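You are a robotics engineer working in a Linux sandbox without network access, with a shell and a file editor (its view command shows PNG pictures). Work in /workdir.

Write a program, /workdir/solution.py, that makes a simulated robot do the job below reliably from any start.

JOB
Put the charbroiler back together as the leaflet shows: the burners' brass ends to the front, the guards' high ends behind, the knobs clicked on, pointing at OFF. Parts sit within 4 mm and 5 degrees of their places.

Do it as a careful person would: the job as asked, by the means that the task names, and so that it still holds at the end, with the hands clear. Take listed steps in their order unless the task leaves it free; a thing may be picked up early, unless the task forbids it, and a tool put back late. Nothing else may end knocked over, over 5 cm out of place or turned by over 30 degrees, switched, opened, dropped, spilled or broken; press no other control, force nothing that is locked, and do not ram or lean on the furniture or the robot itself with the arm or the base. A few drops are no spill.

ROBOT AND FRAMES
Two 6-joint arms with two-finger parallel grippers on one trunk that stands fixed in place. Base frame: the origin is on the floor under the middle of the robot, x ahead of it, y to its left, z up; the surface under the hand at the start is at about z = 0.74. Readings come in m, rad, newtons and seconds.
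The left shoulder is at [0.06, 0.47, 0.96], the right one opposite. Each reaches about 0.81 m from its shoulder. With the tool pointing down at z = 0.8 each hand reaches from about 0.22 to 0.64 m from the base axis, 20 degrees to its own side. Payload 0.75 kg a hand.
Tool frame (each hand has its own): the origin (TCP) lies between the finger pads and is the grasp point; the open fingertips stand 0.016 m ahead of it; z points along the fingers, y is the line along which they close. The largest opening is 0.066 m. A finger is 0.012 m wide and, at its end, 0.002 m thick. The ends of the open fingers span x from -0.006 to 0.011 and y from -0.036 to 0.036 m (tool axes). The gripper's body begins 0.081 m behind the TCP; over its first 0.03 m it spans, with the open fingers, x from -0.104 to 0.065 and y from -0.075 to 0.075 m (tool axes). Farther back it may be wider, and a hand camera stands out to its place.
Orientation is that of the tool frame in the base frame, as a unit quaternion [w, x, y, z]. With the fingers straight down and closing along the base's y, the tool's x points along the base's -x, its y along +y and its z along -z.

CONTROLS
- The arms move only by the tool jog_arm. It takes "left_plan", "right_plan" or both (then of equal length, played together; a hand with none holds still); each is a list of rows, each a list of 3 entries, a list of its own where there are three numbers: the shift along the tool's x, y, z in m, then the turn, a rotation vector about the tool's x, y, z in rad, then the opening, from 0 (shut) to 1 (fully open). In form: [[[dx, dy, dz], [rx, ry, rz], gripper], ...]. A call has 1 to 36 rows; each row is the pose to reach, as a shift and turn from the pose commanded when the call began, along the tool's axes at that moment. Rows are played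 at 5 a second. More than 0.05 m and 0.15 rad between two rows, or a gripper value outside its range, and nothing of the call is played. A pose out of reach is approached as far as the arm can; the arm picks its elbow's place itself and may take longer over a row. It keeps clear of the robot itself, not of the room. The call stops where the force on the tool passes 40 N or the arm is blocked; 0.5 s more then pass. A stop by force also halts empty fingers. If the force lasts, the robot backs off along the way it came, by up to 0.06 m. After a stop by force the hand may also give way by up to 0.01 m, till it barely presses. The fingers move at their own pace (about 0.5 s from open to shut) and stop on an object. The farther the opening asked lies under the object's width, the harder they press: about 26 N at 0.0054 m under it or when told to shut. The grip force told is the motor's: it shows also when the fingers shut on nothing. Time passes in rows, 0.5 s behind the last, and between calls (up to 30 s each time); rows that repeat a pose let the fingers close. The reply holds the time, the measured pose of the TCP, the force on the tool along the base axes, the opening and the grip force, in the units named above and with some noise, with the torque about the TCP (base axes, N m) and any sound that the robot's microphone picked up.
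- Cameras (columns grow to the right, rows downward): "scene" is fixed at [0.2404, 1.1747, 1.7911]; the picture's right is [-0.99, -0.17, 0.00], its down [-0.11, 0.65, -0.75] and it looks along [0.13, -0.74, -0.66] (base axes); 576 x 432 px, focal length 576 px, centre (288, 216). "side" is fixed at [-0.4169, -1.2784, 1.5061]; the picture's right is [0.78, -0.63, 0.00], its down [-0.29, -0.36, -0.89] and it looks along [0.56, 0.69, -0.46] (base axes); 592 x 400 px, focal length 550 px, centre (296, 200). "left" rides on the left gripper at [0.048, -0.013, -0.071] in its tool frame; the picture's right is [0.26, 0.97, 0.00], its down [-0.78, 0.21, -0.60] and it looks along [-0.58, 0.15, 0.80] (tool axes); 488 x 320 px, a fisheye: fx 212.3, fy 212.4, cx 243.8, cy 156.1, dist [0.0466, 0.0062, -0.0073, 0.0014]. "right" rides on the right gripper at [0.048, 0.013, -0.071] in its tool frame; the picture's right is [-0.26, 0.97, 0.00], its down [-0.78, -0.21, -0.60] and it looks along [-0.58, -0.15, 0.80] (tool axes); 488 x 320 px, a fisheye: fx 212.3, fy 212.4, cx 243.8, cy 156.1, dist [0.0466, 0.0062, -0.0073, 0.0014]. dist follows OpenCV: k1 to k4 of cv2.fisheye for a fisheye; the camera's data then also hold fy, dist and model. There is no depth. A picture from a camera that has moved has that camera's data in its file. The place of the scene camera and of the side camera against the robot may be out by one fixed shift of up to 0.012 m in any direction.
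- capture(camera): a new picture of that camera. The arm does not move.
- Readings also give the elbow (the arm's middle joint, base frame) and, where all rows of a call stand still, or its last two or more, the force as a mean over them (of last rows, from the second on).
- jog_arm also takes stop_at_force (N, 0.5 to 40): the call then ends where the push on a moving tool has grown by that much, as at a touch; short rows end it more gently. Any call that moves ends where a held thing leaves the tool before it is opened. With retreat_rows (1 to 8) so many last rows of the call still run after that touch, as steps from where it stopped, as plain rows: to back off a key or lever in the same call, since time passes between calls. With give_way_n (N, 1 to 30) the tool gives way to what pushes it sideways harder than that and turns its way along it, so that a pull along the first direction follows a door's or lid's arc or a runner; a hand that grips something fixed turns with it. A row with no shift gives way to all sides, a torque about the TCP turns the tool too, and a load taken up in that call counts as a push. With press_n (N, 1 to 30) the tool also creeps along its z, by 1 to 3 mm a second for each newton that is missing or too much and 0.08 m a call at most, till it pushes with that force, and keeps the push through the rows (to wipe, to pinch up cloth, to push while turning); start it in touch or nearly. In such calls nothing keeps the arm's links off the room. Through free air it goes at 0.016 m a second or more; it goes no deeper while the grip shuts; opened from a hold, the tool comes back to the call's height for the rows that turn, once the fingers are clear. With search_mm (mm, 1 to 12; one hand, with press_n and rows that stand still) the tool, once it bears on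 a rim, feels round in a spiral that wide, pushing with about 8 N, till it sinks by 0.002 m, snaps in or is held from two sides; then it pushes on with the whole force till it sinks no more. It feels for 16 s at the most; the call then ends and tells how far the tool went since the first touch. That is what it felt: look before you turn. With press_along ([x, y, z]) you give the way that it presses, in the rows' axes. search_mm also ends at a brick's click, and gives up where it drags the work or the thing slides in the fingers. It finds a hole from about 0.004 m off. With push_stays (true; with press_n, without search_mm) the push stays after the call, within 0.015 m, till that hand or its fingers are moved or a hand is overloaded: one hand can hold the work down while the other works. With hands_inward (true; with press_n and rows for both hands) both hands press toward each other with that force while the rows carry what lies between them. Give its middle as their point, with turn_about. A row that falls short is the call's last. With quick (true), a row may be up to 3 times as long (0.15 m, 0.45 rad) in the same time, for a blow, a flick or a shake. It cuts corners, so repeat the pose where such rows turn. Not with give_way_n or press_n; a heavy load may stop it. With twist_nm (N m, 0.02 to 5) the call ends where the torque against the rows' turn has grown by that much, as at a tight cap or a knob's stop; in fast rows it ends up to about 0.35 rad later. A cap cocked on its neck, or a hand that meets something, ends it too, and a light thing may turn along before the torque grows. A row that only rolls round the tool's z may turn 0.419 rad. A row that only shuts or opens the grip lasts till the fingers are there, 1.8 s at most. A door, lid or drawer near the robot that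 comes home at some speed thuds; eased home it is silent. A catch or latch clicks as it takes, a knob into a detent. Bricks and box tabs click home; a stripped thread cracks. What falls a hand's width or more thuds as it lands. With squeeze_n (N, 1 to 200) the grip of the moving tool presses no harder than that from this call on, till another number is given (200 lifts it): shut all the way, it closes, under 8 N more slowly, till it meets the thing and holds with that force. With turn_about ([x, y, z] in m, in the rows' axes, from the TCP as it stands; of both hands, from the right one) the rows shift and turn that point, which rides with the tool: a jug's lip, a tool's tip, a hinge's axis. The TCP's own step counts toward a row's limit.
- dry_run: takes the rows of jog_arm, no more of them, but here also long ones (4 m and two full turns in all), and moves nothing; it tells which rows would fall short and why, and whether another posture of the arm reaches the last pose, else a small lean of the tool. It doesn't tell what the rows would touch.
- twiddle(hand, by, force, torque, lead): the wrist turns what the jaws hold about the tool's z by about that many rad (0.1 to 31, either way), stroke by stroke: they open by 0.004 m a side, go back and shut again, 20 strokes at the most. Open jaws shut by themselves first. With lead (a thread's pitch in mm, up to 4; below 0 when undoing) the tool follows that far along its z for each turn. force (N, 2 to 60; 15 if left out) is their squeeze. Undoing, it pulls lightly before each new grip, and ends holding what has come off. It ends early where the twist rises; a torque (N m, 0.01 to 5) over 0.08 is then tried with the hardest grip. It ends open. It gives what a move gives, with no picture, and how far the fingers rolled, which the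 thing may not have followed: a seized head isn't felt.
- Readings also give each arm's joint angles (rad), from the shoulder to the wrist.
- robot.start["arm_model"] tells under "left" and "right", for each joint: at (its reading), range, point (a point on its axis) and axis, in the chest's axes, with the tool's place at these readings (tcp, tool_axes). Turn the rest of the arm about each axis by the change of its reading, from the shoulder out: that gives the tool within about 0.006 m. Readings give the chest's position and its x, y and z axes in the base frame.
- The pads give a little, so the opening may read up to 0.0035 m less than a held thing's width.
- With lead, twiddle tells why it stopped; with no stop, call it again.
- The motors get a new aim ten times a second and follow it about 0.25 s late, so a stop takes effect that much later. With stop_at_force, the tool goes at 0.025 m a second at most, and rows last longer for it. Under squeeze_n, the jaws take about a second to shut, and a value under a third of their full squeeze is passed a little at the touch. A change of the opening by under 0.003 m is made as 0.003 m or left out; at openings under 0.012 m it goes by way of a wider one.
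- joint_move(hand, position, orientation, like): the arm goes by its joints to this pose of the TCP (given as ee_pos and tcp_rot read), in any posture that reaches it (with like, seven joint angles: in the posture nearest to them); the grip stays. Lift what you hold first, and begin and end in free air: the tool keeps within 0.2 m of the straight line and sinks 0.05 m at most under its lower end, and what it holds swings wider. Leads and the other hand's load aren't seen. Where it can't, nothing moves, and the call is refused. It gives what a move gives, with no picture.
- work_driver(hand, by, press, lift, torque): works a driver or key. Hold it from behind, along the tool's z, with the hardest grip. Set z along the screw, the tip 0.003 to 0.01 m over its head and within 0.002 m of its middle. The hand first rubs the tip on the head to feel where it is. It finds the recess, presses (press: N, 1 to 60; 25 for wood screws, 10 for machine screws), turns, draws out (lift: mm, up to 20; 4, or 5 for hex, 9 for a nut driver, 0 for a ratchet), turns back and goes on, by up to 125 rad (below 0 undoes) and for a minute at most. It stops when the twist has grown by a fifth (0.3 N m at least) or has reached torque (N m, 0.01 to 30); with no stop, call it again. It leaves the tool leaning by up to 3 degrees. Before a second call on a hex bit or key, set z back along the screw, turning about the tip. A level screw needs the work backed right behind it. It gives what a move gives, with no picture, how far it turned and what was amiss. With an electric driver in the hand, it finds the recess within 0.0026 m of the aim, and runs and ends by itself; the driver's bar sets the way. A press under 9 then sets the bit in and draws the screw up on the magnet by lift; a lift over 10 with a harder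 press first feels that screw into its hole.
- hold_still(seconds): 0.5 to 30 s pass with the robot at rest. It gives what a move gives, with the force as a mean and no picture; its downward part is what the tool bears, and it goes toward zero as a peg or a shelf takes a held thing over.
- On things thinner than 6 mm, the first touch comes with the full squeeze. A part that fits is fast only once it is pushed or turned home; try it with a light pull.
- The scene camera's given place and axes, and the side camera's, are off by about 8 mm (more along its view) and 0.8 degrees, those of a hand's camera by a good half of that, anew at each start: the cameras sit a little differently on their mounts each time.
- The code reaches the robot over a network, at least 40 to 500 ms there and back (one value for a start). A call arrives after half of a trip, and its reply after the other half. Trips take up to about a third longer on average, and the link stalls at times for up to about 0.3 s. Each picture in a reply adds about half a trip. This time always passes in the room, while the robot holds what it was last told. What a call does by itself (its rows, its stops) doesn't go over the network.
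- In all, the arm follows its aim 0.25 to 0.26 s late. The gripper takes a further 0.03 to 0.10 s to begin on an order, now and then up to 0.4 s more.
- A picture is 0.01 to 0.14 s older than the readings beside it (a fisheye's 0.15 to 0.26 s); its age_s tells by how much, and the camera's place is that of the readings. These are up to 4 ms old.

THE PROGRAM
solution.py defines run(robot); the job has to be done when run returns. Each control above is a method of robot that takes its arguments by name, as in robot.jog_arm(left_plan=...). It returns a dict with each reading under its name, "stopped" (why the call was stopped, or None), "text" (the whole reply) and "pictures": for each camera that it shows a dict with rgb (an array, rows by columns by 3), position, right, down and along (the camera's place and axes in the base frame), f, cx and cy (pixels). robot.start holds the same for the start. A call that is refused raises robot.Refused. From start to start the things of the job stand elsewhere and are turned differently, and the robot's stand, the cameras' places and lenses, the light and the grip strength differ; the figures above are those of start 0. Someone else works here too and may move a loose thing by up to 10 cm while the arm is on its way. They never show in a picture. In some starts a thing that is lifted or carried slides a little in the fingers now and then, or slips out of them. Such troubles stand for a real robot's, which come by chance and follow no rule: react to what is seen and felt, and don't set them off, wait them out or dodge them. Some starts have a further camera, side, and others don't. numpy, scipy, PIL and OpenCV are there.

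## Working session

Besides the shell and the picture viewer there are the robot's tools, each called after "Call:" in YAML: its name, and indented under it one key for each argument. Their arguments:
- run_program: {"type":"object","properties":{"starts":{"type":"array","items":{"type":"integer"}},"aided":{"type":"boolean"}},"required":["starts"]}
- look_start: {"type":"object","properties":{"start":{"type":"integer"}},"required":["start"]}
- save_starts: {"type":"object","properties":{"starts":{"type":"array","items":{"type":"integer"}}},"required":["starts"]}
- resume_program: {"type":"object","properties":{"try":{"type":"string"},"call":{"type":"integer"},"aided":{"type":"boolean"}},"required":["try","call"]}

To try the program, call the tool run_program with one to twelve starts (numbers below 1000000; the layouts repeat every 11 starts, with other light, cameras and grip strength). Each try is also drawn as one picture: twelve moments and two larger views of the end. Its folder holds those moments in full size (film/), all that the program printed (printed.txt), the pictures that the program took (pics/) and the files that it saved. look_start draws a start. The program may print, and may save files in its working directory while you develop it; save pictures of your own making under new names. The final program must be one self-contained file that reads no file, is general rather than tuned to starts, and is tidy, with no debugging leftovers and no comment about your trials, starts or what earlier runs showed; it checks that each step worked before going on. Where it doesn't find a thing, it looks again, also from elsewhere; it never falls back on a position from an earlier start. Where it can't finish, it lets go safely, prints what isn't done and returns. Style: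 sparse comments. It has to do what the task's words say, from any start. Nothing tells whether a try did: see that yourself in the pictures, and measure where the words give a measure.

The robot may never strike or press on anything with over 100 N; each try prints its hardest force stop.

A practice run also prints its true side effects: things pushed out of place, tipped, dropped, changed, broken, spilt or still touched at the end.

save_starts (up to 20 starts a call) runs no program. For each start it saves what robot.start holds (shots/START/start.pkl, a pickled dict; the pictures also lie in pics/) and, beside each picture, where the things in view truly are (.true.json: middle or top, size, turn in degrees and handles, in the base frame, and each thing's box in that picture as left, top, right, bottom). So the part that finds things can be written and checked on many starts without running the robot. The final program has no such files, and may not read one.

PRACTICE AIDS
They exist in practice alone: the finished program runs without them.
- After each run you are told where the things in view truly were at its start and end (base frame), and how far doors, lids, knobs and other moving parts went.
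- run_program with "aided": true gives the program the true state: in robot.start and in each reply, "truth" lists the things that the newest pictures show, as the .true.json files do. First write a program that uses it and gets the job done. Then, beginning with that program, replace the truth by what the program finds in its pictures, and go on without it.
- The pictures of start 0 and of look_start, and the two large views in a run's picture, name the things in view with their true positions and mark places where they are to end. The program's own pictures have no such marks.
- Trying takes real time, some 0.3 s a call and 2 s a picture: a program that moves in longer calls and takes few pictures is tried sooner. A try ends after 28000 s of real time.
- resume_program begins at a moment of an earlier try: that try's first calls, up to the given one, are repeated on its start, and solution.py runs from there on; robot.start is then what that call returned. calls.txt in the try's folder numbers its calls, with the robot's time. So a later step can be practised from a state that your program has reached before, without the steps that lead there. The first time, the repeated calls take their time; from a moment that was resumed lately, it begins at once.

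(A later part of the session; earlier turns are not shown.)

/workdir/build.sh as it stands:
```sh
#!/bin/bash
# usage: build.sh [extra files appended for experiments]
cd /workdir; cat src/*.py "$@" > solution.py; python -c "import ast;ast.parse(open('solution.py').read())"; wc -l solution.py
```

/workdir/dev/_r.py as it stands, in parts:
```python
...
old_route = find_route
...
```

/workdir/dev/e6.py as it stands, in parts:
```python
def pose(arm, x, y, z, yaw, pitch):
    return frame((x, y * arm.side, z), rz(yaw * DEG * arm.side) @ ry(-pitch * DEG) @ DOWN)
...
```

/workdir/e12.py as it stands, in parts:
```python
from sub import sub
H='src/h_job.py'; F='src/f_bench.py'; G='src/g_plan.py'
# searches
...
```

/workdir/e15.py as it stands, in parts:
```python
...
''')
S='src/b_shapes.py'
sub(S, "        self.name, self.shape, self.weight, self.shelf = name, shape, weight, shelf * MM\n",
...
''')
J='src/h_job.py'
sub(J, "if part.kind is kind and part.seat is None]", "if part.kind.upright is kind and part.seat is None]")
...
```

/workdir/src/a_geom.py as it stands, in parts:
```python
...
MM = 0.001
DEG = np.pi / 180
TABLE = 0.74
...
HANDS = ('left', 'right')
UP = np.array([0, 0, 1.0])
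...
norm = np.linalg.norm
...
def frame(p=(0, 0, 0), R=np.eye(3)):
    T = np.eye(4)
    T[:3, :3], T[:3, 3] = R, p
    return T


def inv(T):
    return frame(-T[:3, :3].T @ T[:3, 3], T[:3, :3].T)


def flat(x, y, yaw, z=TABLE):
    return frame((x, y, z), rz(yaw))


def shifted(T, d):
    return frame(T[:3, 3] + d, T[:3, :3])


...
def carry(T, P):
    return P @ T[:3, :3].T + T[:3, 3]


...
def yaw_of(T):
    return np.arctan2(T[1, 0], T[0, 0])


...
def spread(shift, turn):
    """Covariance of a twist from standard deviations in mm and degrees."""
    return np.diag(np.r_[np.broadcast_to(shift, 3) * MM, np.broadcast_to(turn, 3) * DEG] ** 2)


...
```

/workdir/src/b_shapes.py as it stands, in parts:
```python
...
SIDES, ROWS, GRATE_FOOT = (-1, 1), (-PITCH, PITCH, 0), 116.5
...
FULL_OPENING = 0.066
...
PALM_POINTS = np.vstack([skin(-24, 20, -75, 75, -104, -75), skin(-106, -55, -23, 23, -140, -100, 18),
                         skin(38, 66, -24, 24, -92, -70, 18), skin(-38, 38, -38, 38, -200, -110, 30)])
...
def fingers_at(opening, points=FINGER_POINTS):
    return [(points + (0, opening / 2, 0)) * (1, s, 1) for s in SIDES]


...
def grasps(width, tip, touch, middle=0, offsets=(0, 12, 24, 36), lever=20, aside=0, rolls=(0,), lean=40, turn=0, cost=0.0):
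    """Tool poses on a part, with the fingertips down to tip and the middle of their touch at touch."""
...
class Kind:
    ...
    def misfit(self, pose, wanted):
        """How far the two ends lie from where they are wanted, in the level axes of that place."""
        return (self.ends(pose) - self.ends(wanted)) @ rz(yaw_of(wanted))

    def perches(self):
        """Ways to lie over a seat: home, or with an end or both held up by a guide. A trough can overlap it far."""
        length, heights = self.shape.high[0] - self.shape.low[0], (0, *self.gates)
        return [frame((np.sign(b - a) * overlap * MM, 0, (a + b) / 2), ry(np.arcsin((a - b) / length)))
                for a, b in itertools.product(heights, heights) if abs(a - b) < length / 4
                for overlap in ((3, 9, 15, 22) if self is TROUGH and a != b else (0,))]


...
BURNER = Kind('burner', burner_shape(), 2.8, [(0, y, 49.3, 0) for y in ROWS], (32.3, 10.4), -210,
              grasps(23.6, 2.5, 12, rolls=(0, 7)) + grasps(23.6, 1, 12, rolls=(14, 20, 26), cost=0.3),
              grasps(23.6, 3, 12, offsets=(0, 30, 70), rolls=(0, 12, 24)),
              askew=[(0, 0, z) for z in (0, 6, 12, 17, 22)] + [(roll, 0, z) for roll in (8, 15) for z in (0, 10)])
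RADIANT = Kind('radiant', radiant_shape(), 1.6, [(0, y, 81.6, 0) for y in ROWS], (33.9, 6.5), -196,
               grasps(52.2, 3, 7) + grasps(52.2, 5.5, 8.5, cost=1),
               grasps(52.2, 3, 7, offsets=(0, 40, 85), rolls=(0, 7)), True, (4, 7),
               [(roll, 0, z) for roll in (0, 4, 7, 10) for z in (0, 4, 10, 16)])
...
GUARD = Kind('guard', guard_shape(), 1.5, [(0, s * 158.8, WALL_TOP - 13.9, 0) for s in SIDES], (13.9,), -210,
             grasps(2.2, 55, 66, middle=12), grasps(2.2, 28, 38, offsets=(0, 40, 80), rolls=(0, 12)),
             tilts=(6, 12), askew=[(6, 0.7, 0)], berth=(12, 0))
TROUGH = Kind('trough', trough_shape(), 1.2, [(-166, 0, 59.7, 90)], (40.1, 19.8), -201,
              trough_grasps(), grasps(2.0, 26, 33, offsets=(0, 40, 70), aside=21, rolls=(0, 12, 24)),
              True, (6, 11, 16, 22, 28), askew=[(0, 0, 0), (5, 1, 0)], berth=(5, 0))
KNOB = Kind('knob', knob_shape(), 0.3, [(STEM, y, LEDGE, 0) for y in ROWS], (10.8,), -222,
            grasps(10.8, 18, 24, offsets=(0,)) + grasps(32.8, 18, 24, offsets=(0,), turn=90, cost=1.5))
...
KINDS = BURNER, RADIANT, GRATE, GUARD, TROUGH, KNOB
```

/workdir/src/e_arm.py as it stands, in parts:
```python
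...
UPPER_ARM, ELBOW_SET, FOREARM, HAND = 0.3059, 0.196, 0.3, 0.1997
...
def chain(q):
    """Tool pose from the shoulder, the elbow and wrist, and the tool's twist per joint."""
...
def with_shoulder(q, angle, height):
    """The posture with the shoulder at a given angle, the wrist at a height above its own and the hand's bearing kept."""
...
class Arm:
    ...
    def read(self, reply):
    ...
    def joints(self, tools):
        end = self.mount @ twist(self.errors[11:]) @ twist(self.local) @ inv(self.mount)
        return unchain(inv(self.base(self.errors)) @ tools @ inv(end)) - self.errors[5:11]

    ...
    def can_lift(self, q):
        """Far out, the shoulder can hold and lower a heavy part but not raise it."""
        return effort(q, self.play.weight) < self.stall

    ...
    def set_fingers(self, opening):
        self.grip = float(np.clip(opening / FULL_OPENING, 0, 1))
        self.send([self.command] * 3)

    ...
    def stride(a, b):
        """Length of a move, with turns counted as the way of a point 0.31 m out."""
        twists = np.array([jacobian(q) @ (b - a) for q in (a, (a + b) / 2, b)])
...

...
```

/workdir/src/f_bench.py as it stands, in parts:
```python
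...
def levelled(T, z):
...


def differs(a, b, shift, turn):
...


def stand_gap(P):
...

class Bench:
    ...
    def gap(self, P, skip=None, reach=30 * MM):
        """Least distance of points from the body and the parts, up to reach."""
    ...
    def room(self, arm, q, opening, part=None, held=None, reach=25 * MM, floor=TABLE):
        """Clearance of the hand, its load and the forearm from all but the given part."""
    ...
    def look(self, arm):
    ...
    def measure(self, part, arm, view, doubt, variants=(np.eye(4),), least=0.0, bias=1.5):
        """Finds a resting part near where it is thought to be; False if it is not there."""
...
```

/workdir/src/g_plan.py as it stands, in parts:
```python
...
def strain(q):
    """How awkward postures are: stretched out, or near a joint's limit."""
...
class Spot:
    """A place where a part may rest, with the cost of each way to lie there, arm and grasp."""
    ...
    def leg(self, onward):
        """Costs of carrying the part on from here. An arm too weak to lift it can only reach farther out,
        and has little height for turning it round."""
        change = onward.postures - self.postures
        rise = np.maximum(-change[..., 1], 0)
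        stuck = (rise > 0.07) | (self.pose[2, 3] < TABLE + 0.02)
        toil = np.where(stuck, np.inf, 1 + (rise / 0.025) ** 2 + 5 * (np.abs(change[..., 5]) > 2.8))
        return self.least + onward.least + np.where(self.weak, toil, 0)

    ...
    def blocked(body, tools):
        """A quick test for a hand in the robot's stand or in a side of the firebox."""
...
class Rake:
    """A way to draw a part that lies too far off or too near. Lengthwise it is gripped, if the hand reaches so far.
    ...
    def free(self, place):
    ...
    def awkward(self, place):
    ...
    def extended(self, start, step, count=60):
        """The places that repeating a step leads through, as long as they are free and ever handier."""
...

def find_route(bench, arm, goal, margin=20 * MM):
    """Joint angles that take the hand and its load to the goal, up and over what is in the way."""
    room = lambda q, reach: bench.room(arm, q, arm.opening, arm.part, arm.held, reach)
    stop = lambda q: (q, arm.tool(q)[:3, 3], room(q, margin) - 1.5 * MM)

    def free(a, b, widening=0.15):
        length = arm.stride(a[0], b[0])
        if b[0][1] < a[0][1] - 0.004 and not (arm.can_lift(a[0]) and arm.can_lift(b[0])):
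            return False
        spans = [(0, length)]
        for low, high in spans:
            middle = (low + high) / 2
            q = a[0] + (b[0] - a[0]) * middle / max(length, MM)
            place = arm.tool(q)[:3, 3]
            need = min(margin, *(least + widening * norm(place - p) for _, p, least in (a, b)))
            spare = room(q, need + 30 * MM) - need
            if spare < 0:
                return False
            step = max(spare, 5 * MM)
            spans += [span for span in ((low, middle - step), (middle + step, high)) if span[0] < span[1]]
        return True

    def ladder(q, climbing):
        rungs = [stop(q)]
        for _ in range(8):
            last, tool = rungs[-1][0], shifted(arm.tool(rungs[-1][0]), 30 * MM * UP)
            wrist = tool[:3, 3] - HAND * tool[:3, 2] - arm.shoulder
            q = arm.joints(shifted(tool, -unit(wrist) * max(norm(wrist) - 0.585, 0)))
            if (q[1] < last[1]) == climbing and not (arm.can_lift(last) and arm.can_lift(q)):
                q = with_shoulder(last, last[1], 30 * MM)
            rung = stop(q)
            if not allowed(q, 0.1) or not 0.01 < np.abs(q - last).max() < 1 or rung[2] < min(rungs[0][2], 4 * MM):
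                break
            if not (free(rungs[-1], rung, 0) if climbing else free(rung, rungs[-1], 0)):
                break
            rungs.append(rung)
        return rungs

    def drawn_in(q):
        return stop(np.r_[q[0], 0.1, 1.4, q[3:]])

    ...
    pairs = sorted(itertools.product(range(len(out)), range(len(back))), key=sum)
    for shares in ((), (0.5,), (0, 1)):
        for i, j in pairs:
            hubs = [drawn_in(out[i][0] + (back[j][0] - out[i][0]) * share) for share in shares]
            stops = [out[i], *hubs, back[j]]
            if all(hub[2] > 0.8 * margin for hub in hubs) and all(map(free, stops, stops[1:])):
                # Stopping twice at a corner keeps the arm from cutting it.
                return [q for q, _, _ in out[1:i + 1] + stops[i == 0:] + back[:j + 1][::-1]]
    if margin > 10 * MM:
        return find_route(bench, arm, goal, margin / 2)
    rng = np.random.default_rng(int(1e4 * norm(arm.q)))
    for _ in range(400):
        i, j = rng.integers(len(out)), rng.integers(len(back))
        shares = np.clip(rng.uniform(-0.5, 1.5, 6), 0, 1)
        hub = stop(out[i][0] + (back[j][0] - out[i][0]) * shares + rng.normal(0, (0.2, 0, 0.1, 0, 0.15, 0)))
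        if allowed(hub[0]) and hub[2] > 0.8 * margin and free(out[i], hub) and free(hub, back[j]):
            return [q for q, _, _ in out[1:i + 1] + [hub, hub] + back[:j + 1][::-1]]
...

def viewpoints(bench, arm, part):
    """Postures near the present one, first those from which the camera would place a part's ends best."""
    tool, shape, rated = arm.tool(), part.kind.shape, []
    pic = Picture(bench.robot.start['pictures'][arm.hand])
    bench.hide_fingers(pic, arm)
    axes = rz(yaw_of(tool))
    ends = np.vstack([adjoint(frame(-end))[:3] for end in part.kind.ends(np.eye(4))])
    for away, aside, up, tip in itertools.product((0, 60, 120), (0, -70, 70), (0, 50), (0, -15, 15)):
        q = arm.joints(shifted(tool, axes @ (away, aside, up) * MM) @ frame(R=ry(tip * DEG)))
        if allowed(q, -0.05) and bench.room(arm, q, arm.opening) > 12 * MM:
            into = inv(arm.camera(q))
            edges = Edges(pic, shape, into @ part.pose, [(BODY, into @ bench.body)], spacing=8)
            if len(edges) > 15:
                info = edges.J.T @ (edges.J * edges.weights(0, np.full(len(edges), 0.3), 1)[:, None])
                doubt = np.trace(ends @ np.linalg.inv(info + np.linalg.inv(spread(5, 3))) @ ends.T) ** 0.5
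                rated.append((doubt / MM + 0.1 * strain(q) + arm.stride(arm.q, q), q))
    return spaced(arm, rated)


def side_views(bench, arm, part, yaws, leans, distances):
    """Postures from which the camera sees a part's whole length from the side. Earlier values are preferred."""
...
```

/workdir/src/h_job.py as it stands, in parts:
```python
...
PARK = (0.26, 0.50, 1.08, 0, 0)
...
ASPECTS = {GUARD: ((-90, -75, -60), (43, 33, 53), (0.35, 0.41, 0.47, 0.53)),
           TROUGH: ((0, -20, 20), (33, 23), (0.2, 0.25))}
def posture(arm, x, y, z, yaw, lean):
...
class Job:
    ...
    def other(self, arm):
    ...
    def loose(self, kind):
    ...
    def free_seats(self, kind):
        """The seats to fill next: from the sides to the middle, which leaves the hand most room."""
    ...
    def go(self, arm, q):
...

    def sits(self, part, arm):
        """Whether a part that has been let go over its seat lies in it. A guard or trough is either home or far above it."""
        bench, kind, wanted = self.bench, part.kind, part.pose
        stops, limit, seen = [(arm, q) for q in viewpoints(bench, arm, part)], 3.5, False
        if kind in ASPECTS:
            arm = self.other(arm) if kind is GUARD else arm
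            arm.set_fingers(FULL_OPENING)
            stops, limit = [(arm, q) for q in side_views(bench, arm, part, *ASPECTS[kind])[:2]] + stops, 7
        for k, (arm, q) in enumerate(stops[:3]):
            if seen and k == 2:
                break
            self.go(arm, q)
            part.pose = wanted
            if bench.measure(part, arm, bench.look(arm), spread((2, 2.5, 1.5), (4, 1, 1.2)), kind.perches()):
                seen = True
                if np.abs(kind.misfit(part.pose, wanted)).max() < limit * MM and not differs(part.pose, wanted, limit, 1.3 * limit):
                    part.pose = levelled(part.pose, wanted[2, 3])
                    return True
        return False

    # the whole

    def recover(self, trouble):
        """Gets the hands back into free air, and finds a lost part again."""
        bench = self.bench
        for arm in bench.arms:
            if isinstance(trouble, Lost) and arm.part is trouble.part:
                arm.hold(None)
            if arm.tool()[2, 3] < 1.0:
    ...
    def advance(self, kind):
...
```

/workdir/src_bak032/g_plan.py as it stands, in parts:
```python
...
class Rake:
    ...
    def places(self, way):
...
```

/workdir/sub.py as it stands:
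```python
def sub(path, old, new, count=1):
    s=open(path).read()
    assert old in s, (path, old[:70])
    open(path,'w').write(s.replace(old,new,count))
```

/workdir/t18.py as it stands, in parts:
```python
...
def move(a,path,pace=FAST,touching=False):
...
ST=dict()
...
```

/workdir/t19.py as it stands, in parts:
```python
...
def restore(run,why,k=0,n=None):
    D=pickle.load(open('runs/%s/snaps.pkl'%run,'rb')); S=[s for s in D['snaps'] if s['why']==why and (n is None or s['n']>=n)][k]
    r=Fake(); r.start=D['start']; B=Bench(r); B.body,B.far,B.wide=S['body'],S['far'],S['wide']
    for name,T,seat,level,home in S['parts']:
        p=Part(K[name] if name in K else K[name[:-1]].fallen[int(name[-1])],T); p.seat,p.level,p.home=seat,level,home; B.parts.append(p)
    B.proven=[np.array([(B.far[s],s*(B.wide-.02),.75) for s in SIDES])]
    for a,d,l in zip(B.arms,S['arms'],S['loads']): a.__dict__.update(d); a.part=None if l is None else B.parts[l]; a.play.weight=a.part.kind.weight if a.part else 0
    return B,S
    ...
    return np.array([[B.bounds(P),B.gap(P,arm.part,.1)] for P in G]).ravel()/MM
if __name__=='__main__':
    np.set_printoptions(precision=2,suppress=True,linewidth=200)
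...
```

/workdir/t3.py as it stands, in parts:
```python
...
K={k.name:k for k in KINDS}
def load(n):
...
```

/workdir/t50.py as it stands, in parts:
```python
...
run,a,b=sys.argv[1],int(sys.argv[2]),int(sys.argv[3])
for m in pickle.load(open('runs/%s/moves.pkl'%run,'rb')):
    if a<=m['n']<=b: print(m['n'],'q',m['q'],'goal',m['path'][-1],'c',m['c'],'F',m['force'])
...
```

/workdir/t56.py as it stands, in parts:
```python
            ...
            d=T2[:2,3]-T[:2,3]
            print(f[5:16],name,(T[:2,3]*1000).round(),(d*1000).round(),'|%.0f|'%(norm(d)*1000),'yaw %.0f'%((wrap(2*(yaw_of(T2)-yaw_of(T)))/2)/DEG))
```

```bash
cd /workdir; python3 - <<'E'
from sub import sub
s=open('src/g_plan.py').read()
open('dev/old_route.py','w').write(s[s.index('def find_route'):s.index('def viewpoints')].replace('find_route','old_find_route'))
sub('src/g_plan.py','''    def free(a, b, widening=0.15):
        length = arm.stride(a[0], b[0])
''','''    def free(a, b):
        length = arm.stride(a[0], b[0])
        widening = 0.15 * (length > 70 * MM)
''')
sub('src/g_plan.py',"(free(rungs[-1], rung, 0) if climbing else free(rung, rungs[-1], 0))","(free(rungs[-1], rung) if climbing else free(rung, rungs[-1]))")
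s=open('src/g_plan.py').read()
a=s.index('    def drawn_in(q):'); b=s.index('    if margin > 10 * MM:')
s=s[:a]+'''    def drawn_in(q, radius, height):
        tool = arm.tool(q)
        wrist = (tool[:3, 3] - HAND * tool[:3, 2] - arm.shoulder) * (1, 1, 0)
        return arm.joints(shifted(tool, wrist * min(radius / norm(wrist) - 1, 0) + (height - tool[2, 3]) * UP))

    def ways(i, j):
        """Hubs to go by between two rungs, with what they cost. A load is carried low, so that it cannot fall far."""
        (a, here, _), (b, there, _) = out[i], back[j]
        top, steps = max(here[2], there[2]), 0.005 * (i + j)
        yield steps + top * bool(arm.part), i, j, []
        for shares in ((0.5,), (0.25, 0.75), (0, 1)):
            between = [a + (b - a) * share for share in shares]
            yield steps + len(shares) + 1, i, j, [np.r_[q[0], 0.1, 1.4, q[3:]] for q in between]
            if arm.part and all(k + 1 == len(rungs) or rungs[k + 1][1][2] > top + 15 * MM for k, rungs in ((i, out), (j, back))):
                for radius in (0.5, 0.41, 0.32):
                    cost = steps + top + 0.01 * len(shares) + (0.55 - radius) / 5
                    yield cost, i, j, [drawn_in(q, radius, top) for q in between]

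    if goal[1] < arm.q[1] and not arm.can_lift(arm.q):
        goal = with_shoulder(goal, arm.q[1], 0)
    if free(stop(arm.q), stop(goal)):
        return [goal]
    out, back = ladder(arm.q, True), ladder(goal, False)
    for _, i, j, hubs in sorted((way for i, j in np.ndindex(len(out), len(back)) for way in ways(i, j)), key=lambda w: w[0]):
        if all(map(allowed, hubs)):
            stops = [out[i], *map(stop, hubs), back[j]]
            if all(hub[2] > 0.8 * margin for hub in stops[1:-1]) and all(map(free, stops, stops[1:])):
                # Stopping twice at a corner keeps the arm from cutting it.
                return [q for q, _, _ in out[1:i + 1] + stops[i == 0:] + back[:j + 1][::-1]]
'''+s[b:]
open('src/g_plan.py','w').write(s)
E
cat t3.py | head -12
cat > t70.py <<'E'
exec(open('t19.py').read().split("if __name__=='__main__':")[0]); exec(open('dev/old_route.py').read())
import glob
np.set_printoptions(precision=0,suppress=True,linewidth=200)
def stats(B,arm,path):
    Q=np.vstack([arm.q,path]); qs=np.vstack([np.linspace(a,b,10) for a,b in zip(Q,Q[1:])])
    P=np.array([(arm.tool(q)@arm.held)[:3,3] for q in qs]); L=carry(inv(B.body),P)
    d=np.r_[0,[arm.stride(a,b) for a,b in zip(qs,qs[1:])]]
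    return np.array([P[:,2].max(),d.sum(),d[(np.abs(L[:,0])<.14)&(np.abs(L[:,1])<.17)].sum()])/MM
R=[]
for run in sys.argv[1:]:
    S=[s for s in pickle.load(open('runs/%s/snaps.pkl'%run,'rb'))['snaps'] if s['why']=='advance']
    for m in pickle.load(open('runs/%s/moves.pkl'%run,'rb')):
        if m['load'] and m['pace']>.02 and any(m['n']-4<=s['n']<m['n'] and any(l is not None for l in s['loads']) for s in S):
            B,s=restore(run,'advance',0,max(s['n'] for s in S if s['n']<m['n'])); arm=B.arms[HANDS.index(m['hand'])]
            if not arm.part: continue
            arm.q=m['q0']; r=[]
            for f in (old_find_route,find_route):
                t=time.process_time()
                try: p=f(B,arm,m['path'][-1]); r.append(np.r_[stats(B,arm,p),(time.process_time()-t)*100])
                except Halted: r.append(np.full(4,np.nan)); print('fail',f.__name__,run,m['n'])
            R.append((m['load'],np.array(r)))
            if os.environ.get('V'): print(m['load'],m['n'],*r)
for k in K:
    r=np.array([x[1] for x in R if x[0]==k])
    if len(r): print(k,len(r),'top/stride/over/cpu old',np.nanmean(r[:,0],0),'new',np.nanmean(r[:,1],0),'max top',np.nanmax(r[:,:,0],0))
E
./build.sh; (OMP_NUM_THREADS=1 python3 t70.py 048_start88 048_start91 048_start92 > o1.txt 2>&1 &  OMP_NUM_THREADS=1 V=1 python3 t70.py 048_start95 048_start98 > o2.txt 2>&1; wait); cat o1.txt; tail -52 o2.txt
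```

```text
exec(open('off.py').read())
import sys,os
K={k.name:k for k in KINDS}
def load(n):
    st,log=pickle.load(open(surveys()[n]+'/log.pkl','rb')); r=Fake(); r.start=st
    B=Bench(r); B.body,cal,parts=pickle.load(open('view/bench%d.pkl'%n,'rb'))
    for a,c in zip(B.arms,cal): a.mount,a.errors,a.cov=c
    B.parts=[Part(K[k],T) for k,T in parts]
    if n==11: B.parts.append(Part(GRATE,flat(.743,-.365,-70*DEG)))
    B.set_bounds()
    for s in SIDES: B.far[s]=max(p.points()[:,0].max() for p in B.parts if (p.pose[1,3]-B.body[1,3])*s>0)
    B.wide=max(.8,max(abs(p.points()[:,1]).max() for p in B.parts)+.02)
2346 solution.py
burner 19 top/stride/over/cpu old [938. 673. 286.  63.] new [912. 652. 263. 116.] max top [985. 960.]
radiant 15 top/stride/over/cpu old [971. 813. 395.  53.] new [928. 851. 339.  71.] max top [1081.  994.]
grate 19 top/stride/over/cpu old [1003. 1160.  527.   74.] new [ 951. 1126.  393.  113.] max top [1095. 1048.]
guard 11 top/stride/over/cpu old [1003.  898.  340.   57.] new [941. 880. 271.  72.] max top [1047. 1002.]
trough 4 top/stride/over/cpu old [1024.  743.  145.   47.] new [953. 696. 102.  81.] max top [1094. 1004.]
knob 9 top/stride/over/cpu old [1018.  931.  119.   66.] new [887. 767.   0.  76.] max top [1084.  898.]
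burner 222 [926. 617. 421.  45.] [902. 586. 335.  64.]
radiant 262 [941. 550.  77.  42.] [890. 630.   0.  39.]
radiant 284 [930. 582. 415.  47.] [930. 582. 415.  73.]
radiant 322 [941. 573. 161.  67.] [897. 812.   0.  60.]
radiant 346 [986. 741. 548.  77.] [930. 650. 322. 111.]
radiant 391 [941. 569. 122.  61.] [890. 657.   0.  57.]
radiant 418 [1013. 1723. 1313.   77.] [ 988. 1718. 1258.  161.]
grate 459 [945. 736. 189.  69.] [945. 736. 189.  80.]
grate 493 [1042. 1865. 1001.  124.] [ 964. 1719.  433.  156.]
grate 533 [1045. 1671.  813.   79.] [ 942. 1746.  605.  185.]
grate 583 [1074. 1958. 1051.  138.] [ 990. 1813.  476.  198.]
grate 669 [1091. 2274. 1384.  126.] [1036. 2230. 1128.  193.]
guard 711 [1071.  917.    0.  106.] [889. 721.   0.  73.]
guard 738 [954. 574. 407.  58.] [954. 574. 407.  41.]
guard 786 [1002.  482.   65.   27.] [927. 506.  34.  50.]
trough 835 [1065. 1019.   73.   49.] [864. 912.   0.  67.]
trough 881 [862.  40.   0.   6.] [862.  40.   0.   6.]
knob 914 [874. 908.   0.  20.] [874. 908.   0.  35.]
knob 941 [1084.  980.  156.   67.] [892. 745.   0.  72.]
knob 977 [1035.  983.  159.   82.] [891. 770.   0.  72.]
burner 63 [960. 544.  37.  42.] [887. 465.   0.  32.]
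burner 86 [902. 593. 461.  53.] [902. 593. 461.  59.]
burner 125 [950. 869. 319.  54.] [939. 865. 294.  86.]
burner 165 [945. 532.   0.  35.] [884. 474.   0.  45.]
burner 190 [931. 636. 403.  62.] [931. 636. 403.  93.]
radiant 271 [1063.  884.  400.   82.] [ 946. 1023.  173.  169.]
radiant 310 [959. 594. 131.  50.] [888. 587.   0.  50.]
radiant 339 [930. 599. 469.  68.] [930. 599. 469.  88.]
radiant 386 [1085. 1959.  898.   94.] [ 950. 2163.  303.  103.]
grate 424 [930. 443.   0.  54.] [901. 435.   0.  52.]
grate 480 [969. 611. 480.  71.] [942. 610. 447.  73.]
grate 514 [ 934. 1115.  208.   67.] [ 934. 1115.  208.   85.]
grate 516 [870.  11.   0.   3.] [870.  11.   0.   3.]
grate 538 [972. 690. 476.  96.] [942. 657. 440. 102.]
grate 575 [1021. 1796.  792.   95.] [ 943. 1778.  628.  204.]
grate 620 [959. 634. 191.  43.] [942. 631. 144.  48.]
grate 677 [1027. 1864. 1350.   90.] [ 958. 1672.  389.  142.]
grate 736 [1093.  755.  469.   47.] [950. 731. 313.  80.]
guard 775 [1006.  606.  141.   32.] [928. 633.  38.  57.]
guard 821 [986. 799. 127.  45.] [879. 731.   0.  35.]
guard 851 [954. 549. 412.  46.] [954. 549. 412.  51.]
trough 904 [1076.  994.  150.   71.] [1004.  973.  146.  112.]
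knob 950 [1024.  730.    0.   32.] [882. 598.   0.  65.]
knob 977 [993. 902.  83.  48.] [886. 766.   0.  49.]
knob 1006 [1074. 1124.  184.   49.] [891. 997.   0.  38.]
knob 1029 [874. 515.   0.  29.] [874. 515.   0.  32.]
burner 11 top/stride/over/cpu old [958. 819. 236.  59.] new [904. 756. 214.  67.] max top [1044.  939.]
radiant 10 top/stride/over/cpu old [979. 877. 453.  67.] new [924. 942. 294.  91.] max top [1085.  988.]
grate 14 top/stride/over/cpu old [ 998. 1173.  600.   79.] new [ 947. 1135.  386.  114.] max top [1093. 1036.]
guard 6 top/stride/over/cpu old [996. 654. 192.  52.] new [922. 619. 148.  51.] max top [1071.  954.]
trough 3 top/stride/over/cpu old [1001.  684.   74.   42.] new [910. 641.  49.  62.] max top [1076. 1004.]
knob 7 top/stride/over/cpu old [994. 877.  83.  47.] new [884. 757.   0.  52.] max top [1084.  892.]
```

```bash
cd /workdir; cat t18.py | head -60; cat t57.py | head -40
```

```text
# kinematic dry run of the whole job: python3 t18.py 2 3 ...
exec(open('t3.py').read().split("if __name__")[0])
V=os.environ.get('V')
def move(a,path,pace=FAST,touching=False):
    a.q=np.array(path[-1]); a.command=chain(a.q)[0]
    if a.part: a.part.pose=a.tool()@a.held
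Arm.move=move; Arm.anchor=lambda a:None; Arm.send=lambda a,*x,**k:{'text':'click','stopped':None}
PEND=[0]
def sf(a,w,*x): a.opening=w if w or not PEND[0] else PEND[0]-1*MM; a.grip=w/.066
Arm.set_fingers=sf
def creep(a,goal,*x,**k):
    q=a.joints(goal)
    if not allowed(q,.08): raise Halted('cannot reach')
    if q[1]<a.q[1] and not a.can_lift(a.q): q=a.trimmed(goal,goal[:3,3],1.0)
    move(a,[q])
Arm.creep=creep
Bench.look=lambda b,a:None; Bench.measure_across=lambda *a:None; Bench.measure=lambda *a,**k:True
ot=Job.take
def take(j,part,s):
    PEND[0]=s.width; ot(j,part,s); PEND[0]=0
Job.take=take
Job.press_on=lambda j,s:creep(s.arm,s.pose@inv(s.arm.held))
Job.square_up=lambda *a:None; Arm.wrenched=lambda a:False
viewpoints=lambda b,a,p:[a.q]
ST=dict()
oroute=find_route
FAILS=[]
def find_route(b,a,goal,*x,**k):
    t=time.time()
    try: r=oroute(b,a,goal,*x,**k)
    except Halted:
        print('  NO ROUTE',a.hand,a.part and a.part.kind.name,a.tool()[:3,3],a.tool(goal)[:3,3],'%.1fs'%(time.time()-t)); r=[goal]
    ST['route'].append(time.time()-t); return r
op=Plan.__init__
def pi(P,b,part,*a,**k):
    t=time.time(); op(P,b,part,*a,**k); ST['plan'].append(time.time()-t)
    if not any(x.part for x in b.arms):
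        ST['txt'].append('%s%.0f%s'%(part.kind.name[:2],P.cost,'R' if len(P.steps)>2 else ''))
        if V: print(part.kind.name,'%.2f %.2f'%tuple(part.pose[:2,3]),'cost %.1f %.1fs'%(P.cost,time.time()-t),P.steps[-1].spot.seat if P.steps else None,' | '.join(desc(s) for s in P.steps[:1]+P.steps[-1:]),len(P.steps))
Plan.__init__=pi
ofl=Stance.find_leeway
def fl(s,b):
    ofl(s,b)
    if V and s.spot.seat is not None: print('    leeway',np.round(np.array(s.leeway)/DEG,1))
Stance.find_leeway=fl
ork=Job.rake
def rk(j,part,r): ST['txt'].append('<%.0f%s%s>'%(norm((r.places[-1]-r.places[0])[:3,3])/MM,('S%.0f'%(np.arccos(-r.tools[0][2,2])/DEG) if differs(r.places[0],r.places[-1],999,2) else ('T%.0f' if abs((inv(r.places[0])@r.tools[0])[0,1])<.9 else 'B%.0f')%(np.arcsin(abs(r.tools[0][2,1]))/DEG)) if r.gripping else 'H%.0f'%(np.arccos(-r.tools[0][2,2])/DEG),'' if r.opening else 's')); ork(j,part,r)
Job.rake=rk
for n in map(int,sys.argv[1:]):
    J=Job.__new__(Job); J.bench=B=load(n); ST.update(route=[],plan=[],txt=[])
    for a in B.arms: move(a,[posture(a,*PARK)]); a.opening=.066
    for kind in KINDS:
        if kind.name not in os.environ.get('K',kind.name) or not J.install(kind):
            if kind.name in os.environ.get('K',kind.name): ST['txt'].append('FAIL')
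            for a in B.arms: a.hold(None); move(a,[posture(a,*PARK)])
            for p in J.loose(kind): p.seat=J.free_seats(kind)[0]; p.pose=B.body@kind.seats[p.seat]
    print(n,' '.join(ST['txt']),'| route %d %.0fs max %.1f plan %.0fs max %.1f'%(len(ST['route']),sum(ST['route']),max(ST['route']),sum(ST['plan']),max(ST['plan'])),flush=True)
# kinematic dry runs with a part moved by someone: python3 t57.py seed0 seed1 [kind]
exec(open('t18.py').read().split("for n in map(int,sys.argv[1:]):")[0])
if not os.environ.get('ROUTE'): find_route=lambda b,a,goal,*x,**k:[goal]
import io,contextlib
def trial(seed,only=None):
    rng=np.random.default_rng(seed); n=2+seed%11
    kind=K[only] if only else KINDS[rng.choice(6,p=np.array([3,3,5,2,1,3])/17)]
    J=Job.__new__(Job); J.bench=B=load(n); ST.update(route=[0],plan=[],txt=[])
    for a in B.arms: move(a,[posture(a,*PARK)]); a.opening=.066
    for k in KINDS[:KINDS.index(kind)]:
        for p in J.loose(k): p.seat=J.free_seats(k)[0]; p.pose=B.body@k.seats[p.seat]
    which=rng.integers(len(kind.seats)); seen=[]; note=['']
    def confirm(part,arm):
        if part not in seen and part.on_table():
            seen.append(part)
            if len(seen)==which+1:
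                for _ in range(60):
                    a=rng.uniform(0,2*np.pi); d=rng.uniform(.04,.1)*np.array([np.cos(a),np.sin(a),0]); T=shifted(part.pose,d)@frame(R=rz(rng.normal(0,3)*DEG))
                    P=carry(T,kind.points)
                    if B.gap(P+2*MM*UP,part)>4*MM and P[:,0].min()>.181 and P[:,0].max()<max(part.points()[:,0].max()+.03,B.far[1 if T[1,3]>B.body[1,3] else -1]) and np.abs(P[:,1]-B.body[1,3]).max()<.78:
                        note[0]='%s %s'%((T[:2,3]/MM).round(),(d[:2]/MM).round()); part.pose=part.home=T; ST['txt'].append('*'); return False
        return True
    J.confirm=confirm; t=time.time()
    with contextlib.redirect_stdout(io.StringIO()) as out: ok=J.install(kind)
    print('OK  ' if ok else 'FAIL',seed,n,kind.name,note[0],' '.join(ST['txt']),'%.0fs'%(time.time()-t),out.getvalue().replace('\n','; ')[:200],flush=True)
    return J
if __name__=='__main__':
    for seed in range(int(sys.argv[1]),int(sys.argv[2])): trial(seed,*sys.argv[3:])
```

```bash
cd /workdir; ./build.sh >/dev/null; (OMP_NUM_THREADS=1 K="radiant grate" python3 t18.py 2 3 4 5 6 7 8 9 10 11 12 > o1.txt 2>&1 &) ; sleep 3; python3 - <<'E'
from sub import sub
sub('src/g_plan.py',"return self.least + onward.least + np.where(self.weak, toil, 0)","return self.least + onward.least + (change[..., 5] / 4) ** 2 + np.where(self.weak, toil, 0)")
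sub('src/b_shapes.py',"grasps(23.6, 3, 12, offsets=(0, 30, 70), rolls=(0, 12, 24)),","grasps(23.6, 3, 12, offsets=(0, 30, 70), rolls=(0, 12, 24)) + grasps(23.6, 0.5, 12, offsets=(0, 30), rolls=(35, 44)),")
s=open('src/h_job.py').read()
a=s.index('    def sits('); b=s.index('    # the whole')
s=s[:a]+'''    def sits(self, part, arm):
        """Whether a part that has been let go over its seat lies in it. It is either home or held up by a guide."""
        bench, kind, wanted = self.bench, part.kind, part.pose
        stops, seen = [(arm, q) for q in viewpoints(bench, arm, part)], False
        limits = np.array({KNOB: (3.5, 3.5, 3.5), RADIANT: (6, 4.5, 4), GUARD: (7, 7, 7), TROUGH: (7, 7, 7)}.get(kind, (6, 3.5, 5.5))) * MM
        if kind in ASPECTS:
            arm = self.other(arm) if kind is GUARD else arm
            arm.set_fingers(FULL_OPENING)
            stops = [(arm, q) for q in side_views(bench, arm, part, *ASPECTS[kind])[:2]] + stops
        for k, (arm, q) in enumerate(stops[:3]):
            if seen and k == 2:
                break
            self.go(arm, q)
            part.pose = wanted
            if bench.measure(part, arm, bench.look(arm), spread((2, 2.5, 1.5), (4, 1, 1.2)), kind.perches()):
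                seen = True
                if (np.abs(kind.misfit(part.pose, wanted)) < limits).all() and not differs(part.pose, wanted, limits.max() / MM, 1.3 * limits[1] / MM):
                    part.pose = levelled(part.pose, wanted[2, 3])
                    return True
        return False

'''+s[b:]
open('src/h_job.py','w').write(s)
E
./build.sh; OMP_NUM_THREADS=1 K="radiant grate" python3 t18.py 2 3 4 5 6 7 8 9 10 11 12 > o2.txt 2>&1; sleep 5; paste -d'\n' o1.txt o2.txt | cut -c1-170
```

```text
2347 solution.py
2 ra4 ra5R ra2 <90H33> ra6R ra4 gr3 gr8R gr5 grinf <40T0> gr2 grinf <140T0> gr7R gr5 <89S24> grinf <120T0> gr6 | route 44 15s max 2.5 plan 7s max 1.2
2 ra4 ra5R ra2 <90H33> ra6R ra4 gr3 gr8R gr5 grinf <40T0> gr2 grinf <140T0> gr7R gr5 <89S24> grinf <120T0> gr6 | route 44 19s max 3.7 plan 8s max 1.3
3 ra2 ra4R ra1 <120T7> ra3 gr3 gr6R gr4 gr1 grinf <130T0> gr5R gr2 <60S33> grinf <120T12> grinf <180T0> gr2 | route 42 13s max 1.7 plan 8s max 1.6
3 ra2 ra4R ra1 <120T7> ra3 gr3 gr6R gr4 gr1 grinf <130T0> gr5R gr2 <60S33> grinf <120T12> grinf <180T0> gr2 | route 42 12s max 1.2 plan 7s max 1.6
4 ra4R ra1 ra9 <110H33> ra5R ra2 gr3 gr9R gr7 gr3 grinf <150T0> gr8 <89S24> grinf <90T0> grinf <180T0> gr5R gr2 | route 42 12s max 1.3 plan 6s max 0.8
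4 ra4R ra1 ra9 <110H33> ra5R ra2 gr3 gr9R gr7 gr3 grinf <150T0> gr8 <89S24> grinf <90T0> grinf <180T0> gr5R gr2 | route 42 12s max 1.2 plan 5s max 0.6
5 ra1 ra5R ra2 <70T7> ra2 gr3 gr6R gr2 gr2 grinf <110T0> gr4R gr1 <240T20> gr5R gr2 | route 43 13s max 2.5 plan 6s max 1.0
5 ra1 ra5R ra2 <70T7> ra2 gr3 gr6R gr2 gr2 grinf <110T0> gr4R gr1 <240T20> gr5R gr2 | route 43 12s max 2.0 plan 6s max 0.8
6 ra2 ra4R ra1 ra4 grinf <40T20> gr2 gr7R gr4 gr1 grinf <150T0> gr6R gr2 grinf <90T0> grinf <170T0> gr5R gr3 | route 43 14s max 1.6 plan 10s max 3.5
6 ra2 ra4R ra1 ra4 grinf <40T20> gr2 gr7R gr4 gr1 grinf <150T0> gr6R gr2 grinf <90T0> grinf <170T0> gr5R gr3 | route 43 12s max 1.5 plan 10s max 4.2
7 ra4R ra1 ra8R ra4 <160H42> ra4R ra1 gr3 gr9 gr0 grinf <150T0> gr2 <89S32> grinf <90T0> grinf <170T0> gr2 | route 40 15s max 1.6 plan 7s max 1.0
7 ra4R ra1 ra8R ra4 <160H42> ra4R ra1 gr3 gr9 gr0 grinf <150T0> gr2 <89S32> grinf <90T0> grinf <170T0> gr2 | route 40 16s max 2.0 plan 8s max 0.9
8 ra2 ra6R ra4 <120H33> ra3 gr4 gr7R gr3 gr4 <210T12> gr5R gr2 <89S33> grinf <240T0> gr8R gr6 | route 44 15s max 2.7 plan 7s max 0.8
8 ra2 ra6R ra4 <120H33> ra3 gr4 gr7R gr3 gr4 <210T12> gr5R gr2 <89S33> grinf <240T0> gr8R gr6 | route 44 11s max 1.8 plan 5s max 0.6
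9 ra1 ra5R ra2 <100T7> ra2 gr3 gr6R gr2 gr2 grinf <120T0> gr4R gr1 grinf <180T0> gr10R gr2 | route 43 11s max 1.9 plan 6s max 0.9
9 ra1 ra5R ra2 <100T7> ra2 gr3 gr6R gr2 gr2 grinf <120T0> gr4R gr1 grinf <180T0> gr10R gr2 | route 43 10s max 1.3 plan 5s max 0.8
10 ra2 ra4R ra1 <100T7> ra3 gr8R gr3 gr6R gr4 gr1 grinf <100T0> gr5R gr2 <66S13> grinf <150T0> gr5 | route 43 9s max 0.8 plan 6s max 1.1
10 ra2 ra4R ra1 <100T7> ra3 gr8R gr3 gr6R gr4 gr1 grinf <100T0> gr5R gr2 <66S13> grinf <150T0> gr5 | route 43 9s max 0.8 plan 6s max 1.0
11 ra4R ra1 ra6R ra2 ra6R ra0 gr2 gr4 gr0 grinf <150T0> gr1 <60B10> <89S49> grinf <30T12> grinf <190T0> gr0 | route 40 11s max 1.9 plan 5s max 0.8
11 ra4R ra1 ra6R ra2 ra6R ra0 gr2 gr4 gr0 grinf <150T0> gr1 <60B10> <89S49> grinf <30T12> grinf <190T0> gr0 | route 40 11s max 1.9 plan 5s max 0.8
12 ra4R ra1 ra4 <110H33> ra4R ra1 gr2 gr7R gr5 grinf gr0 grinf <100T0> gr3 <220T20> gr1 | route 38 12s max 1.4 plan 7s max 1.8
12 ra4R ra1 ra4 <110H33> ra4R ra1 gr2 gr7R gr5 grinf gr0 grinf <100T0> gr3 <220T20> gr1 | route 38 10s max 1.1 plan 8s max 2.5
```

```bash
cd /workdir; head -5 off.py; grep -n "change\[..., 5\] / 4" solution.py | cut -c1-60; mkdir -p /tmp/o && cp src/g_plan.py /tmp/o/; sed -i 's| + (change\[..., 5\] / 4) \*\* 2||' src/g_plan.py; ./build.sh; OMP_NUM_THREADS=1 K="radiant grate" python3 t18.py 2 3 4 | cut -c1-130; cp /tmp/o/g_plan.py src/; ./build.sh
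```

```text
import pickle, time, json, glob
for f in sorted(glob.glob('/workdir/src/*.py')): exec(compile(open(f).read(),f,'exec'))
from mont import mont
np.set_printoptions(precision=3, suppress=True, linewidth=170)
def draw(pic,items,s=2,gamma=.6):
1491:        return self.least + onward.least + (change[...,
2347 solution.py
2 ra3 ra5R ra2 <90H33> ra6R ra3 gr3 gr7R gr4 grinf <40T0> gr1 grinf <140T0> gr7R gr4 <89S24> grinf <120T0> gr6 | route 44 17s max 
3 ra2 ra4R ra1 <120T7> ra3 gr3 gr6R gr3 gr0 grinf <130T0> gr4R gr2 <60S33> grinf <120T12> grinf <180T0> gr2 | route 42 14s max 2.1
4 ra4R ra1 ra8 <110H33> ra4R ra1 gr2 gr9R gr6 gr3 grinf <150T0> gr8 <89S24> grinf <90T0> grinf <180T0> gr5R gr2 | route 42 16s max
2347 solution.py
```

```bash
cd /workdir; cat > t72.py <<'E'
# kinematic dry runs with a part dropped on the table: python3 t72.py seed0 seed1 [kind]
exec(open('t18.py').read().split("for n in map(int,sys.argv[1:]):")[0])
if not os.environ.get('ROUTE'): find_route=lambda b,a,goal,*x,**k:[goal]
import io,contextlib
def trial(seed,only=None):
    rng=np.random.default_rng(seed); n=2+seed%11
    kind=K[only] if only else KINDS[rng.choice(6,p=np.array([4,4,5,2,1,2])/18)]
    J=Job.__new__(Job); J.bench=B=load(n); ST.update(route=[0],plan=[],txt=[])
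    for a in B.arms: move(a,[posture(a,*PARK)]); a.opening=.066
    for k in KINDS[:KINDS.index(kind)]:
        for p in J.loose(k): p.seat=J.free_seats(k)[0]; p.pose=B.body@k.seats[p.seat]
    L=sorted(J.loose(kind),key=lambda p:p.pose[0,3]); which=rng.integers(len(L))
    for p in L[:which]: p.seat=J.free_seats(kind)[0]; p.pose=B.body@kind.seats[p.seat]
    part=L[which]
    for _ in range(500):
        s=rng.uniform(0,1)**2; c=part.pose[:2,3]*(1-s)+s*(B.body[:2,3]-(.2,0))+rng.normal(0,.04,2); c[0]=min(c[0],.6)
        T=flat(*c,yaw_of(part.pose)+rng.normal(0,10+50*s)*DEG); P=carry(T,kind.points)
        if B.gap(P+2*MM*UP,part)>2*MM and P[:,0].min()>.168: break
    part.pose=part.home=T; t=time.time(); J.start=(n,T)
    with contextlib.redirect_stdout(io.StringIO()) as out:
        try:
            for _ in range(12):
                if part.seat is None:
                    lo=J.loose; J.loose=lambda k:[p for p in lo(k)]
                    J.advance(kind); J.loose=lo
                if not J.free_seats(kind): break
        except Halted as e: print(e)
    print('OK  ' if part.seat is not None else 'FAIL',seed,n,kind.name,(T[:2,3]/MM).round(),'yaw %.0f'%(yaw_of(T)/DEG),'body y %.0f'%(B.body[1,3]/MM),'gap %.0f minx %.0f'%(B.gap(P+2*MM*UP,part,.06)/MM if part.seat is None else -1,P[:,0].min()/MM),' '.join(ST['txt'])[-70:],'%.0fs'%(time.time()-t),out.getvalue().replace('\n','; ')[:60],flush=True)
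    return J
if __name__=='__main__':
    for seed in range(int(sys.argv[1]),int(sys.argv[2])): trial(seed,*sys.argv[3:])
E
cat > t73.py <<'E'
exec(open('t19.py').read().split("if __name__=='__main__':")[0])
B,S=restore('048_start93','advance',0,326); p=[p for p in B.parts if p.kind is BURNER and p.seat is None][0]
for berth in (13,3,-3):
    r=Rake(B,p,berth*MM); print(berth,r.tools and (r.places[-1][:3,3],np.arcsin(r.tools[0][2,1])/DEG,np.arcsin(r.tools[0][2,0])/DEG))
E
OMP_NUM_THREADS=1 python3 t73.py; (OMP_NUM_THREADS=1 timeout 280 python3 t72.py 0 45 > o1.txt 2>&1 & OMP_NUM_THREADS=1 timeout 280 python3 t72.py 100 145 > o2.txt 2>&1; wait); cat o1.txt o2.txt | grep -c OK; cat o1.txt o2.txt | grep -v OK | cut -c1-200
```

```text
13 []
3 []
-3 []
90
```

```bash
cd /workdir; cat >> t73.py <<'E'
r=Rake.__new__(Rake); r.bench,r.part=B,p; r.arm=B.arms[0]; r.spare,r.need=min(r.gap(p.pose)-MM,.003),r.awkward(p.pose)
print(p.pose[:3,3],yaw_of(p.pose)/DEG,r.need,r.arm.errors[:3])
for side in SIDES: print(len(r.extended(p.pose,frame((0,side*.01,0)))))
H=BURNER.tows; roll=np.round(np.arcsin(H[:,2,1]/np.hypot(H[:,2,1],H[:,2,2]))/DEG); print(np.unique(roll,return_counts=True))
Q=r.arm.joints(p.pose@H); st=strain(Q); bl=Spot.blocked(B.body,p.pose@H)
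for a in np.unique(roll):
    k=np.flatnonzero((roll==a)&np.isfinite(st)); 
    if len(k):
        rm=[B.room(r.arm,Q[i],BURNER.tow_opening,p,reach=.003,floor=TABLE-.004) for i in k]; i=k[np.argmax(rm)]
        tool=r.arm.tool(Q[i]); f=np.vstack(fingers_at(BURNER.tow_opening))
        print(a,len(k),bl[k].mean(),'best room %.1f strain %.1f'%(max(rm)/MM,st[i]),'guard',(stand_gap(carry(chain(Q[i])[0], np.vstack([f, PALM_POINTS])) + r.arm.shoulder)-.02)/MM,'floor',(carry(tool,f)[:,2].min()-TABLE)/MM,(carry(tool,PALM_POINTS)[:,2].min()-TABLE)/MM)
E
OMP_NUM_THREADS=1 python3 t73.py; sort -k12 -n o1.txt o2.txt | awk '{for(i=1;i<=NF;i++) if($i=="minx" && $(i+1)<200) print}' | cut -c1-150 | head -20
```

```text
13 []
3 []
-3 []
[0.197 0.311 0.74 ] 96.85511260846378 0.11328543671207059 [ 0.003 -0.     0.001]
13
1
(array([-52., -49., -47., -45., -44., -42., -40., -37., -36., -35., -30., -28., -26., -25., -24., -16., -14., -13., -12.,   0.,  12.,  13.,  14.,  16.,  24.,  25.,  26.,
        28.,  30.,  35.,  36.,  37.,  40.,  42.,  44.,  45.,  47.,  49.,  52.]), array([ 12,  12,  12,  12,  18,  12,  12,  12,  12,  18,  20,  20,  20,  20,  30,  20,  20,  20,  50, 108,  50,  20,  20,  20,  30,  20,  20,  20,  20,  18,  12,  12,
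        12,  12,  18,  12,  12,  12,  12]))
-52.0 9 0.6666666666666666 best room -9.3 strain 0.0 guard -9.262221686833504 floor -3.7723947402708013 -3.05373151203181
-49.0 9 0.4444444444444444 best room -6.0 strain 0.0 guard -6.0203824612045205 floor -2.548848586927388 8.696922867895474
-47.0 9 0.3333333333333333 best room -5.1 strain 0.0 guard -5.141170200537264 floor -2.4530251205537867 13.911971955165136
-45.0 9 0.3333333333333333 best room -4.7 strain 0.0 guard -4.655287452478406 floor -2.4011264828326384 18.03850328106904
-44.0 15 0.4 best room -4.8 strain 0.0 guard -4.834321755244768 floor -2.711566909771257 20.99619860720847
-42.0 9 1.0 best room -16.8 strain 0.0 guard -16.79520618288925 floor -2.9174833614720175 9.762302495135543
-40.0 9 1.0 best room -11.6 strain 0.0 guard -11.619945662538083 floor -2.92672899506341 17.93440962337989
-37.0 9 0.5555555555555556 best room -10.6 strain 0.0 guard -10.562627678371054 floor -2.936819524657519 25.083938210169187
-36.0 9 0.3333333333333333 best room -8.4 strain 0.0 guard -8.371410877153412 floor -1.694811860904033 33.78119765602894
-35.0 12 0.25 best room -8.4 strain 0.0 guard -8.36140607800277 floor -1.9446425910307763 37.14928902487902
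-30.0 13 1.0 best room -27.3 strain 0.0 guard -27.286811634023394 floor 0.5979648794972592 18.079262729429278
-28.0 14 1.0 best room -23.8 strain 0.0 guard -23.79979943873887 floor 0.5876538430671374 36.69903844789146
-26.0 15 1.0 best room -18.1 strain 0.0 guard -18.0913912181687 floor 0.5764005506654346 44.67242923691972
-25.0 15 1.0 best room -11.3 strain 0.0 guard -11.311848422361873 floor 0.5644240348278151 51.350213627131325
-24.0 21 0.7619047619047619 best room -7.6 strain 0.0 guard -7.647381208700687 floor 0.5519574048122866 56.60241614123817
-16.0 6 1.0 best room -43.4 strain 0.0 guard -43.414751296683775 floor 1.8050083863723199 21.23941225447823
-14.0 7 1.0 best room -37.4 strain 0.8 guard -37.382507072505106 floor 2.654611132328233 41.842841008589595
-13.0 8 1.0 best room -29.9 strain 1.0 guard -29.932250245806905 floor 2.7407706906533713 54.15643316713914
-12.0 23 1.0 best room -21.8 strain 0.0 guard -21.802863170489164 floor 1.7557474540318418 74.32132251882351
0.0 30 1.0 best room -37.5 strain 0.1 guard -37.467252551213036 floor 3.013917310096037 88.92314486465979
12.0 32 1.0 best room -22.8 strain 0.0 guard -22.84818413988014 floor 2.811341689149982 65.4330465451003
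13.0 12 1.0 best room -28.2 strain 0.2 guard -28.18725404990095 floor 2.7407706906534823 54.15643316713925
14.0 11 1.0 best room -33.1 strain 0.5 guard -33.123252029092264 floor 2.654611132328344 41.8428410085897
16.0 11 1.0 best room -41.9 strain 0.8 guard -41.85910421261539 floor 2.554540011972528 28.73194013431435
24.0 24 0.8333333333333334 best room -8.7 strain 0.0 guard -8.658188753109291 floor 1.4383275771185922 58.128107591735365
25.0 15 0.9333333333333333 best room -8.6 strain 0.0 guard -8.555461810516894 floor 1.739990976163952 54.37190067949005
26.0 15 1.0 best room -13.9 strain 0.0 guard -13.863720398663553 floor 1.6740808670254737 48.6097094847725
28.0 15 1.0 best room -20.6 strain 0.0 guard -20.620130268579544 floor 1.5936117506248904 37.10937336446973
30.0 15 1.0 best room -25.9 strain 0.0 guard -25.86733702374026 floor 1.500149866780598 24.864387096230512
35.0 15 0.4 best room -8.6 strain 0.0 guard -8.595043151444752 floor -2.9587370469076335 35.78124186294129
36.0 9 0.4444444444444444 best room -8.8 strain 0.0 guard -8.827350392421286 floor -2.9475585495739587 31.07173081402992
37.0 9 0.6666666666666666 best room -10.1 strain 0.0 guard -10.063516883695538 floor -1.7539117121356806 29.082088042122756
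40.0 9 0.8888888888888888 best room -11.3 strain 0.0 guard -11.310129907533783 floor -1.826066240024904 23.143423006636965
42.0 9 1.0 best room -14.1 strain 0.0 guard -14.121870083218756 floor -1.9098710387612794 16.080791909355963
44.0 15 0.4 best room -6.0 strain 0.0 guard -5.968446726125575 floor -3.69267186621125 19.794845599322652
45.0 9 0.3333333333333333 best room -5.6 strain 0.0 guard -5.57742343070795 floor -3.682855449227085 15.659180235077729
47.0 9 0.4444444444444444 best room -5.5 strain 0.0 guard -5.538390261594732 floor -3.673424955714877 10.40098968771841
49.0 9 0.6666666666666666 best room -7.5 strain 0.0 guard -7.497855753095011 floor -2.548848586927388 8.696922867895584
52.0 9 0.6666666666666666 best room -8.5 strain 0.0 guard -8.539634467313522 floor -3.16703256379669 2.4948610177130126
```

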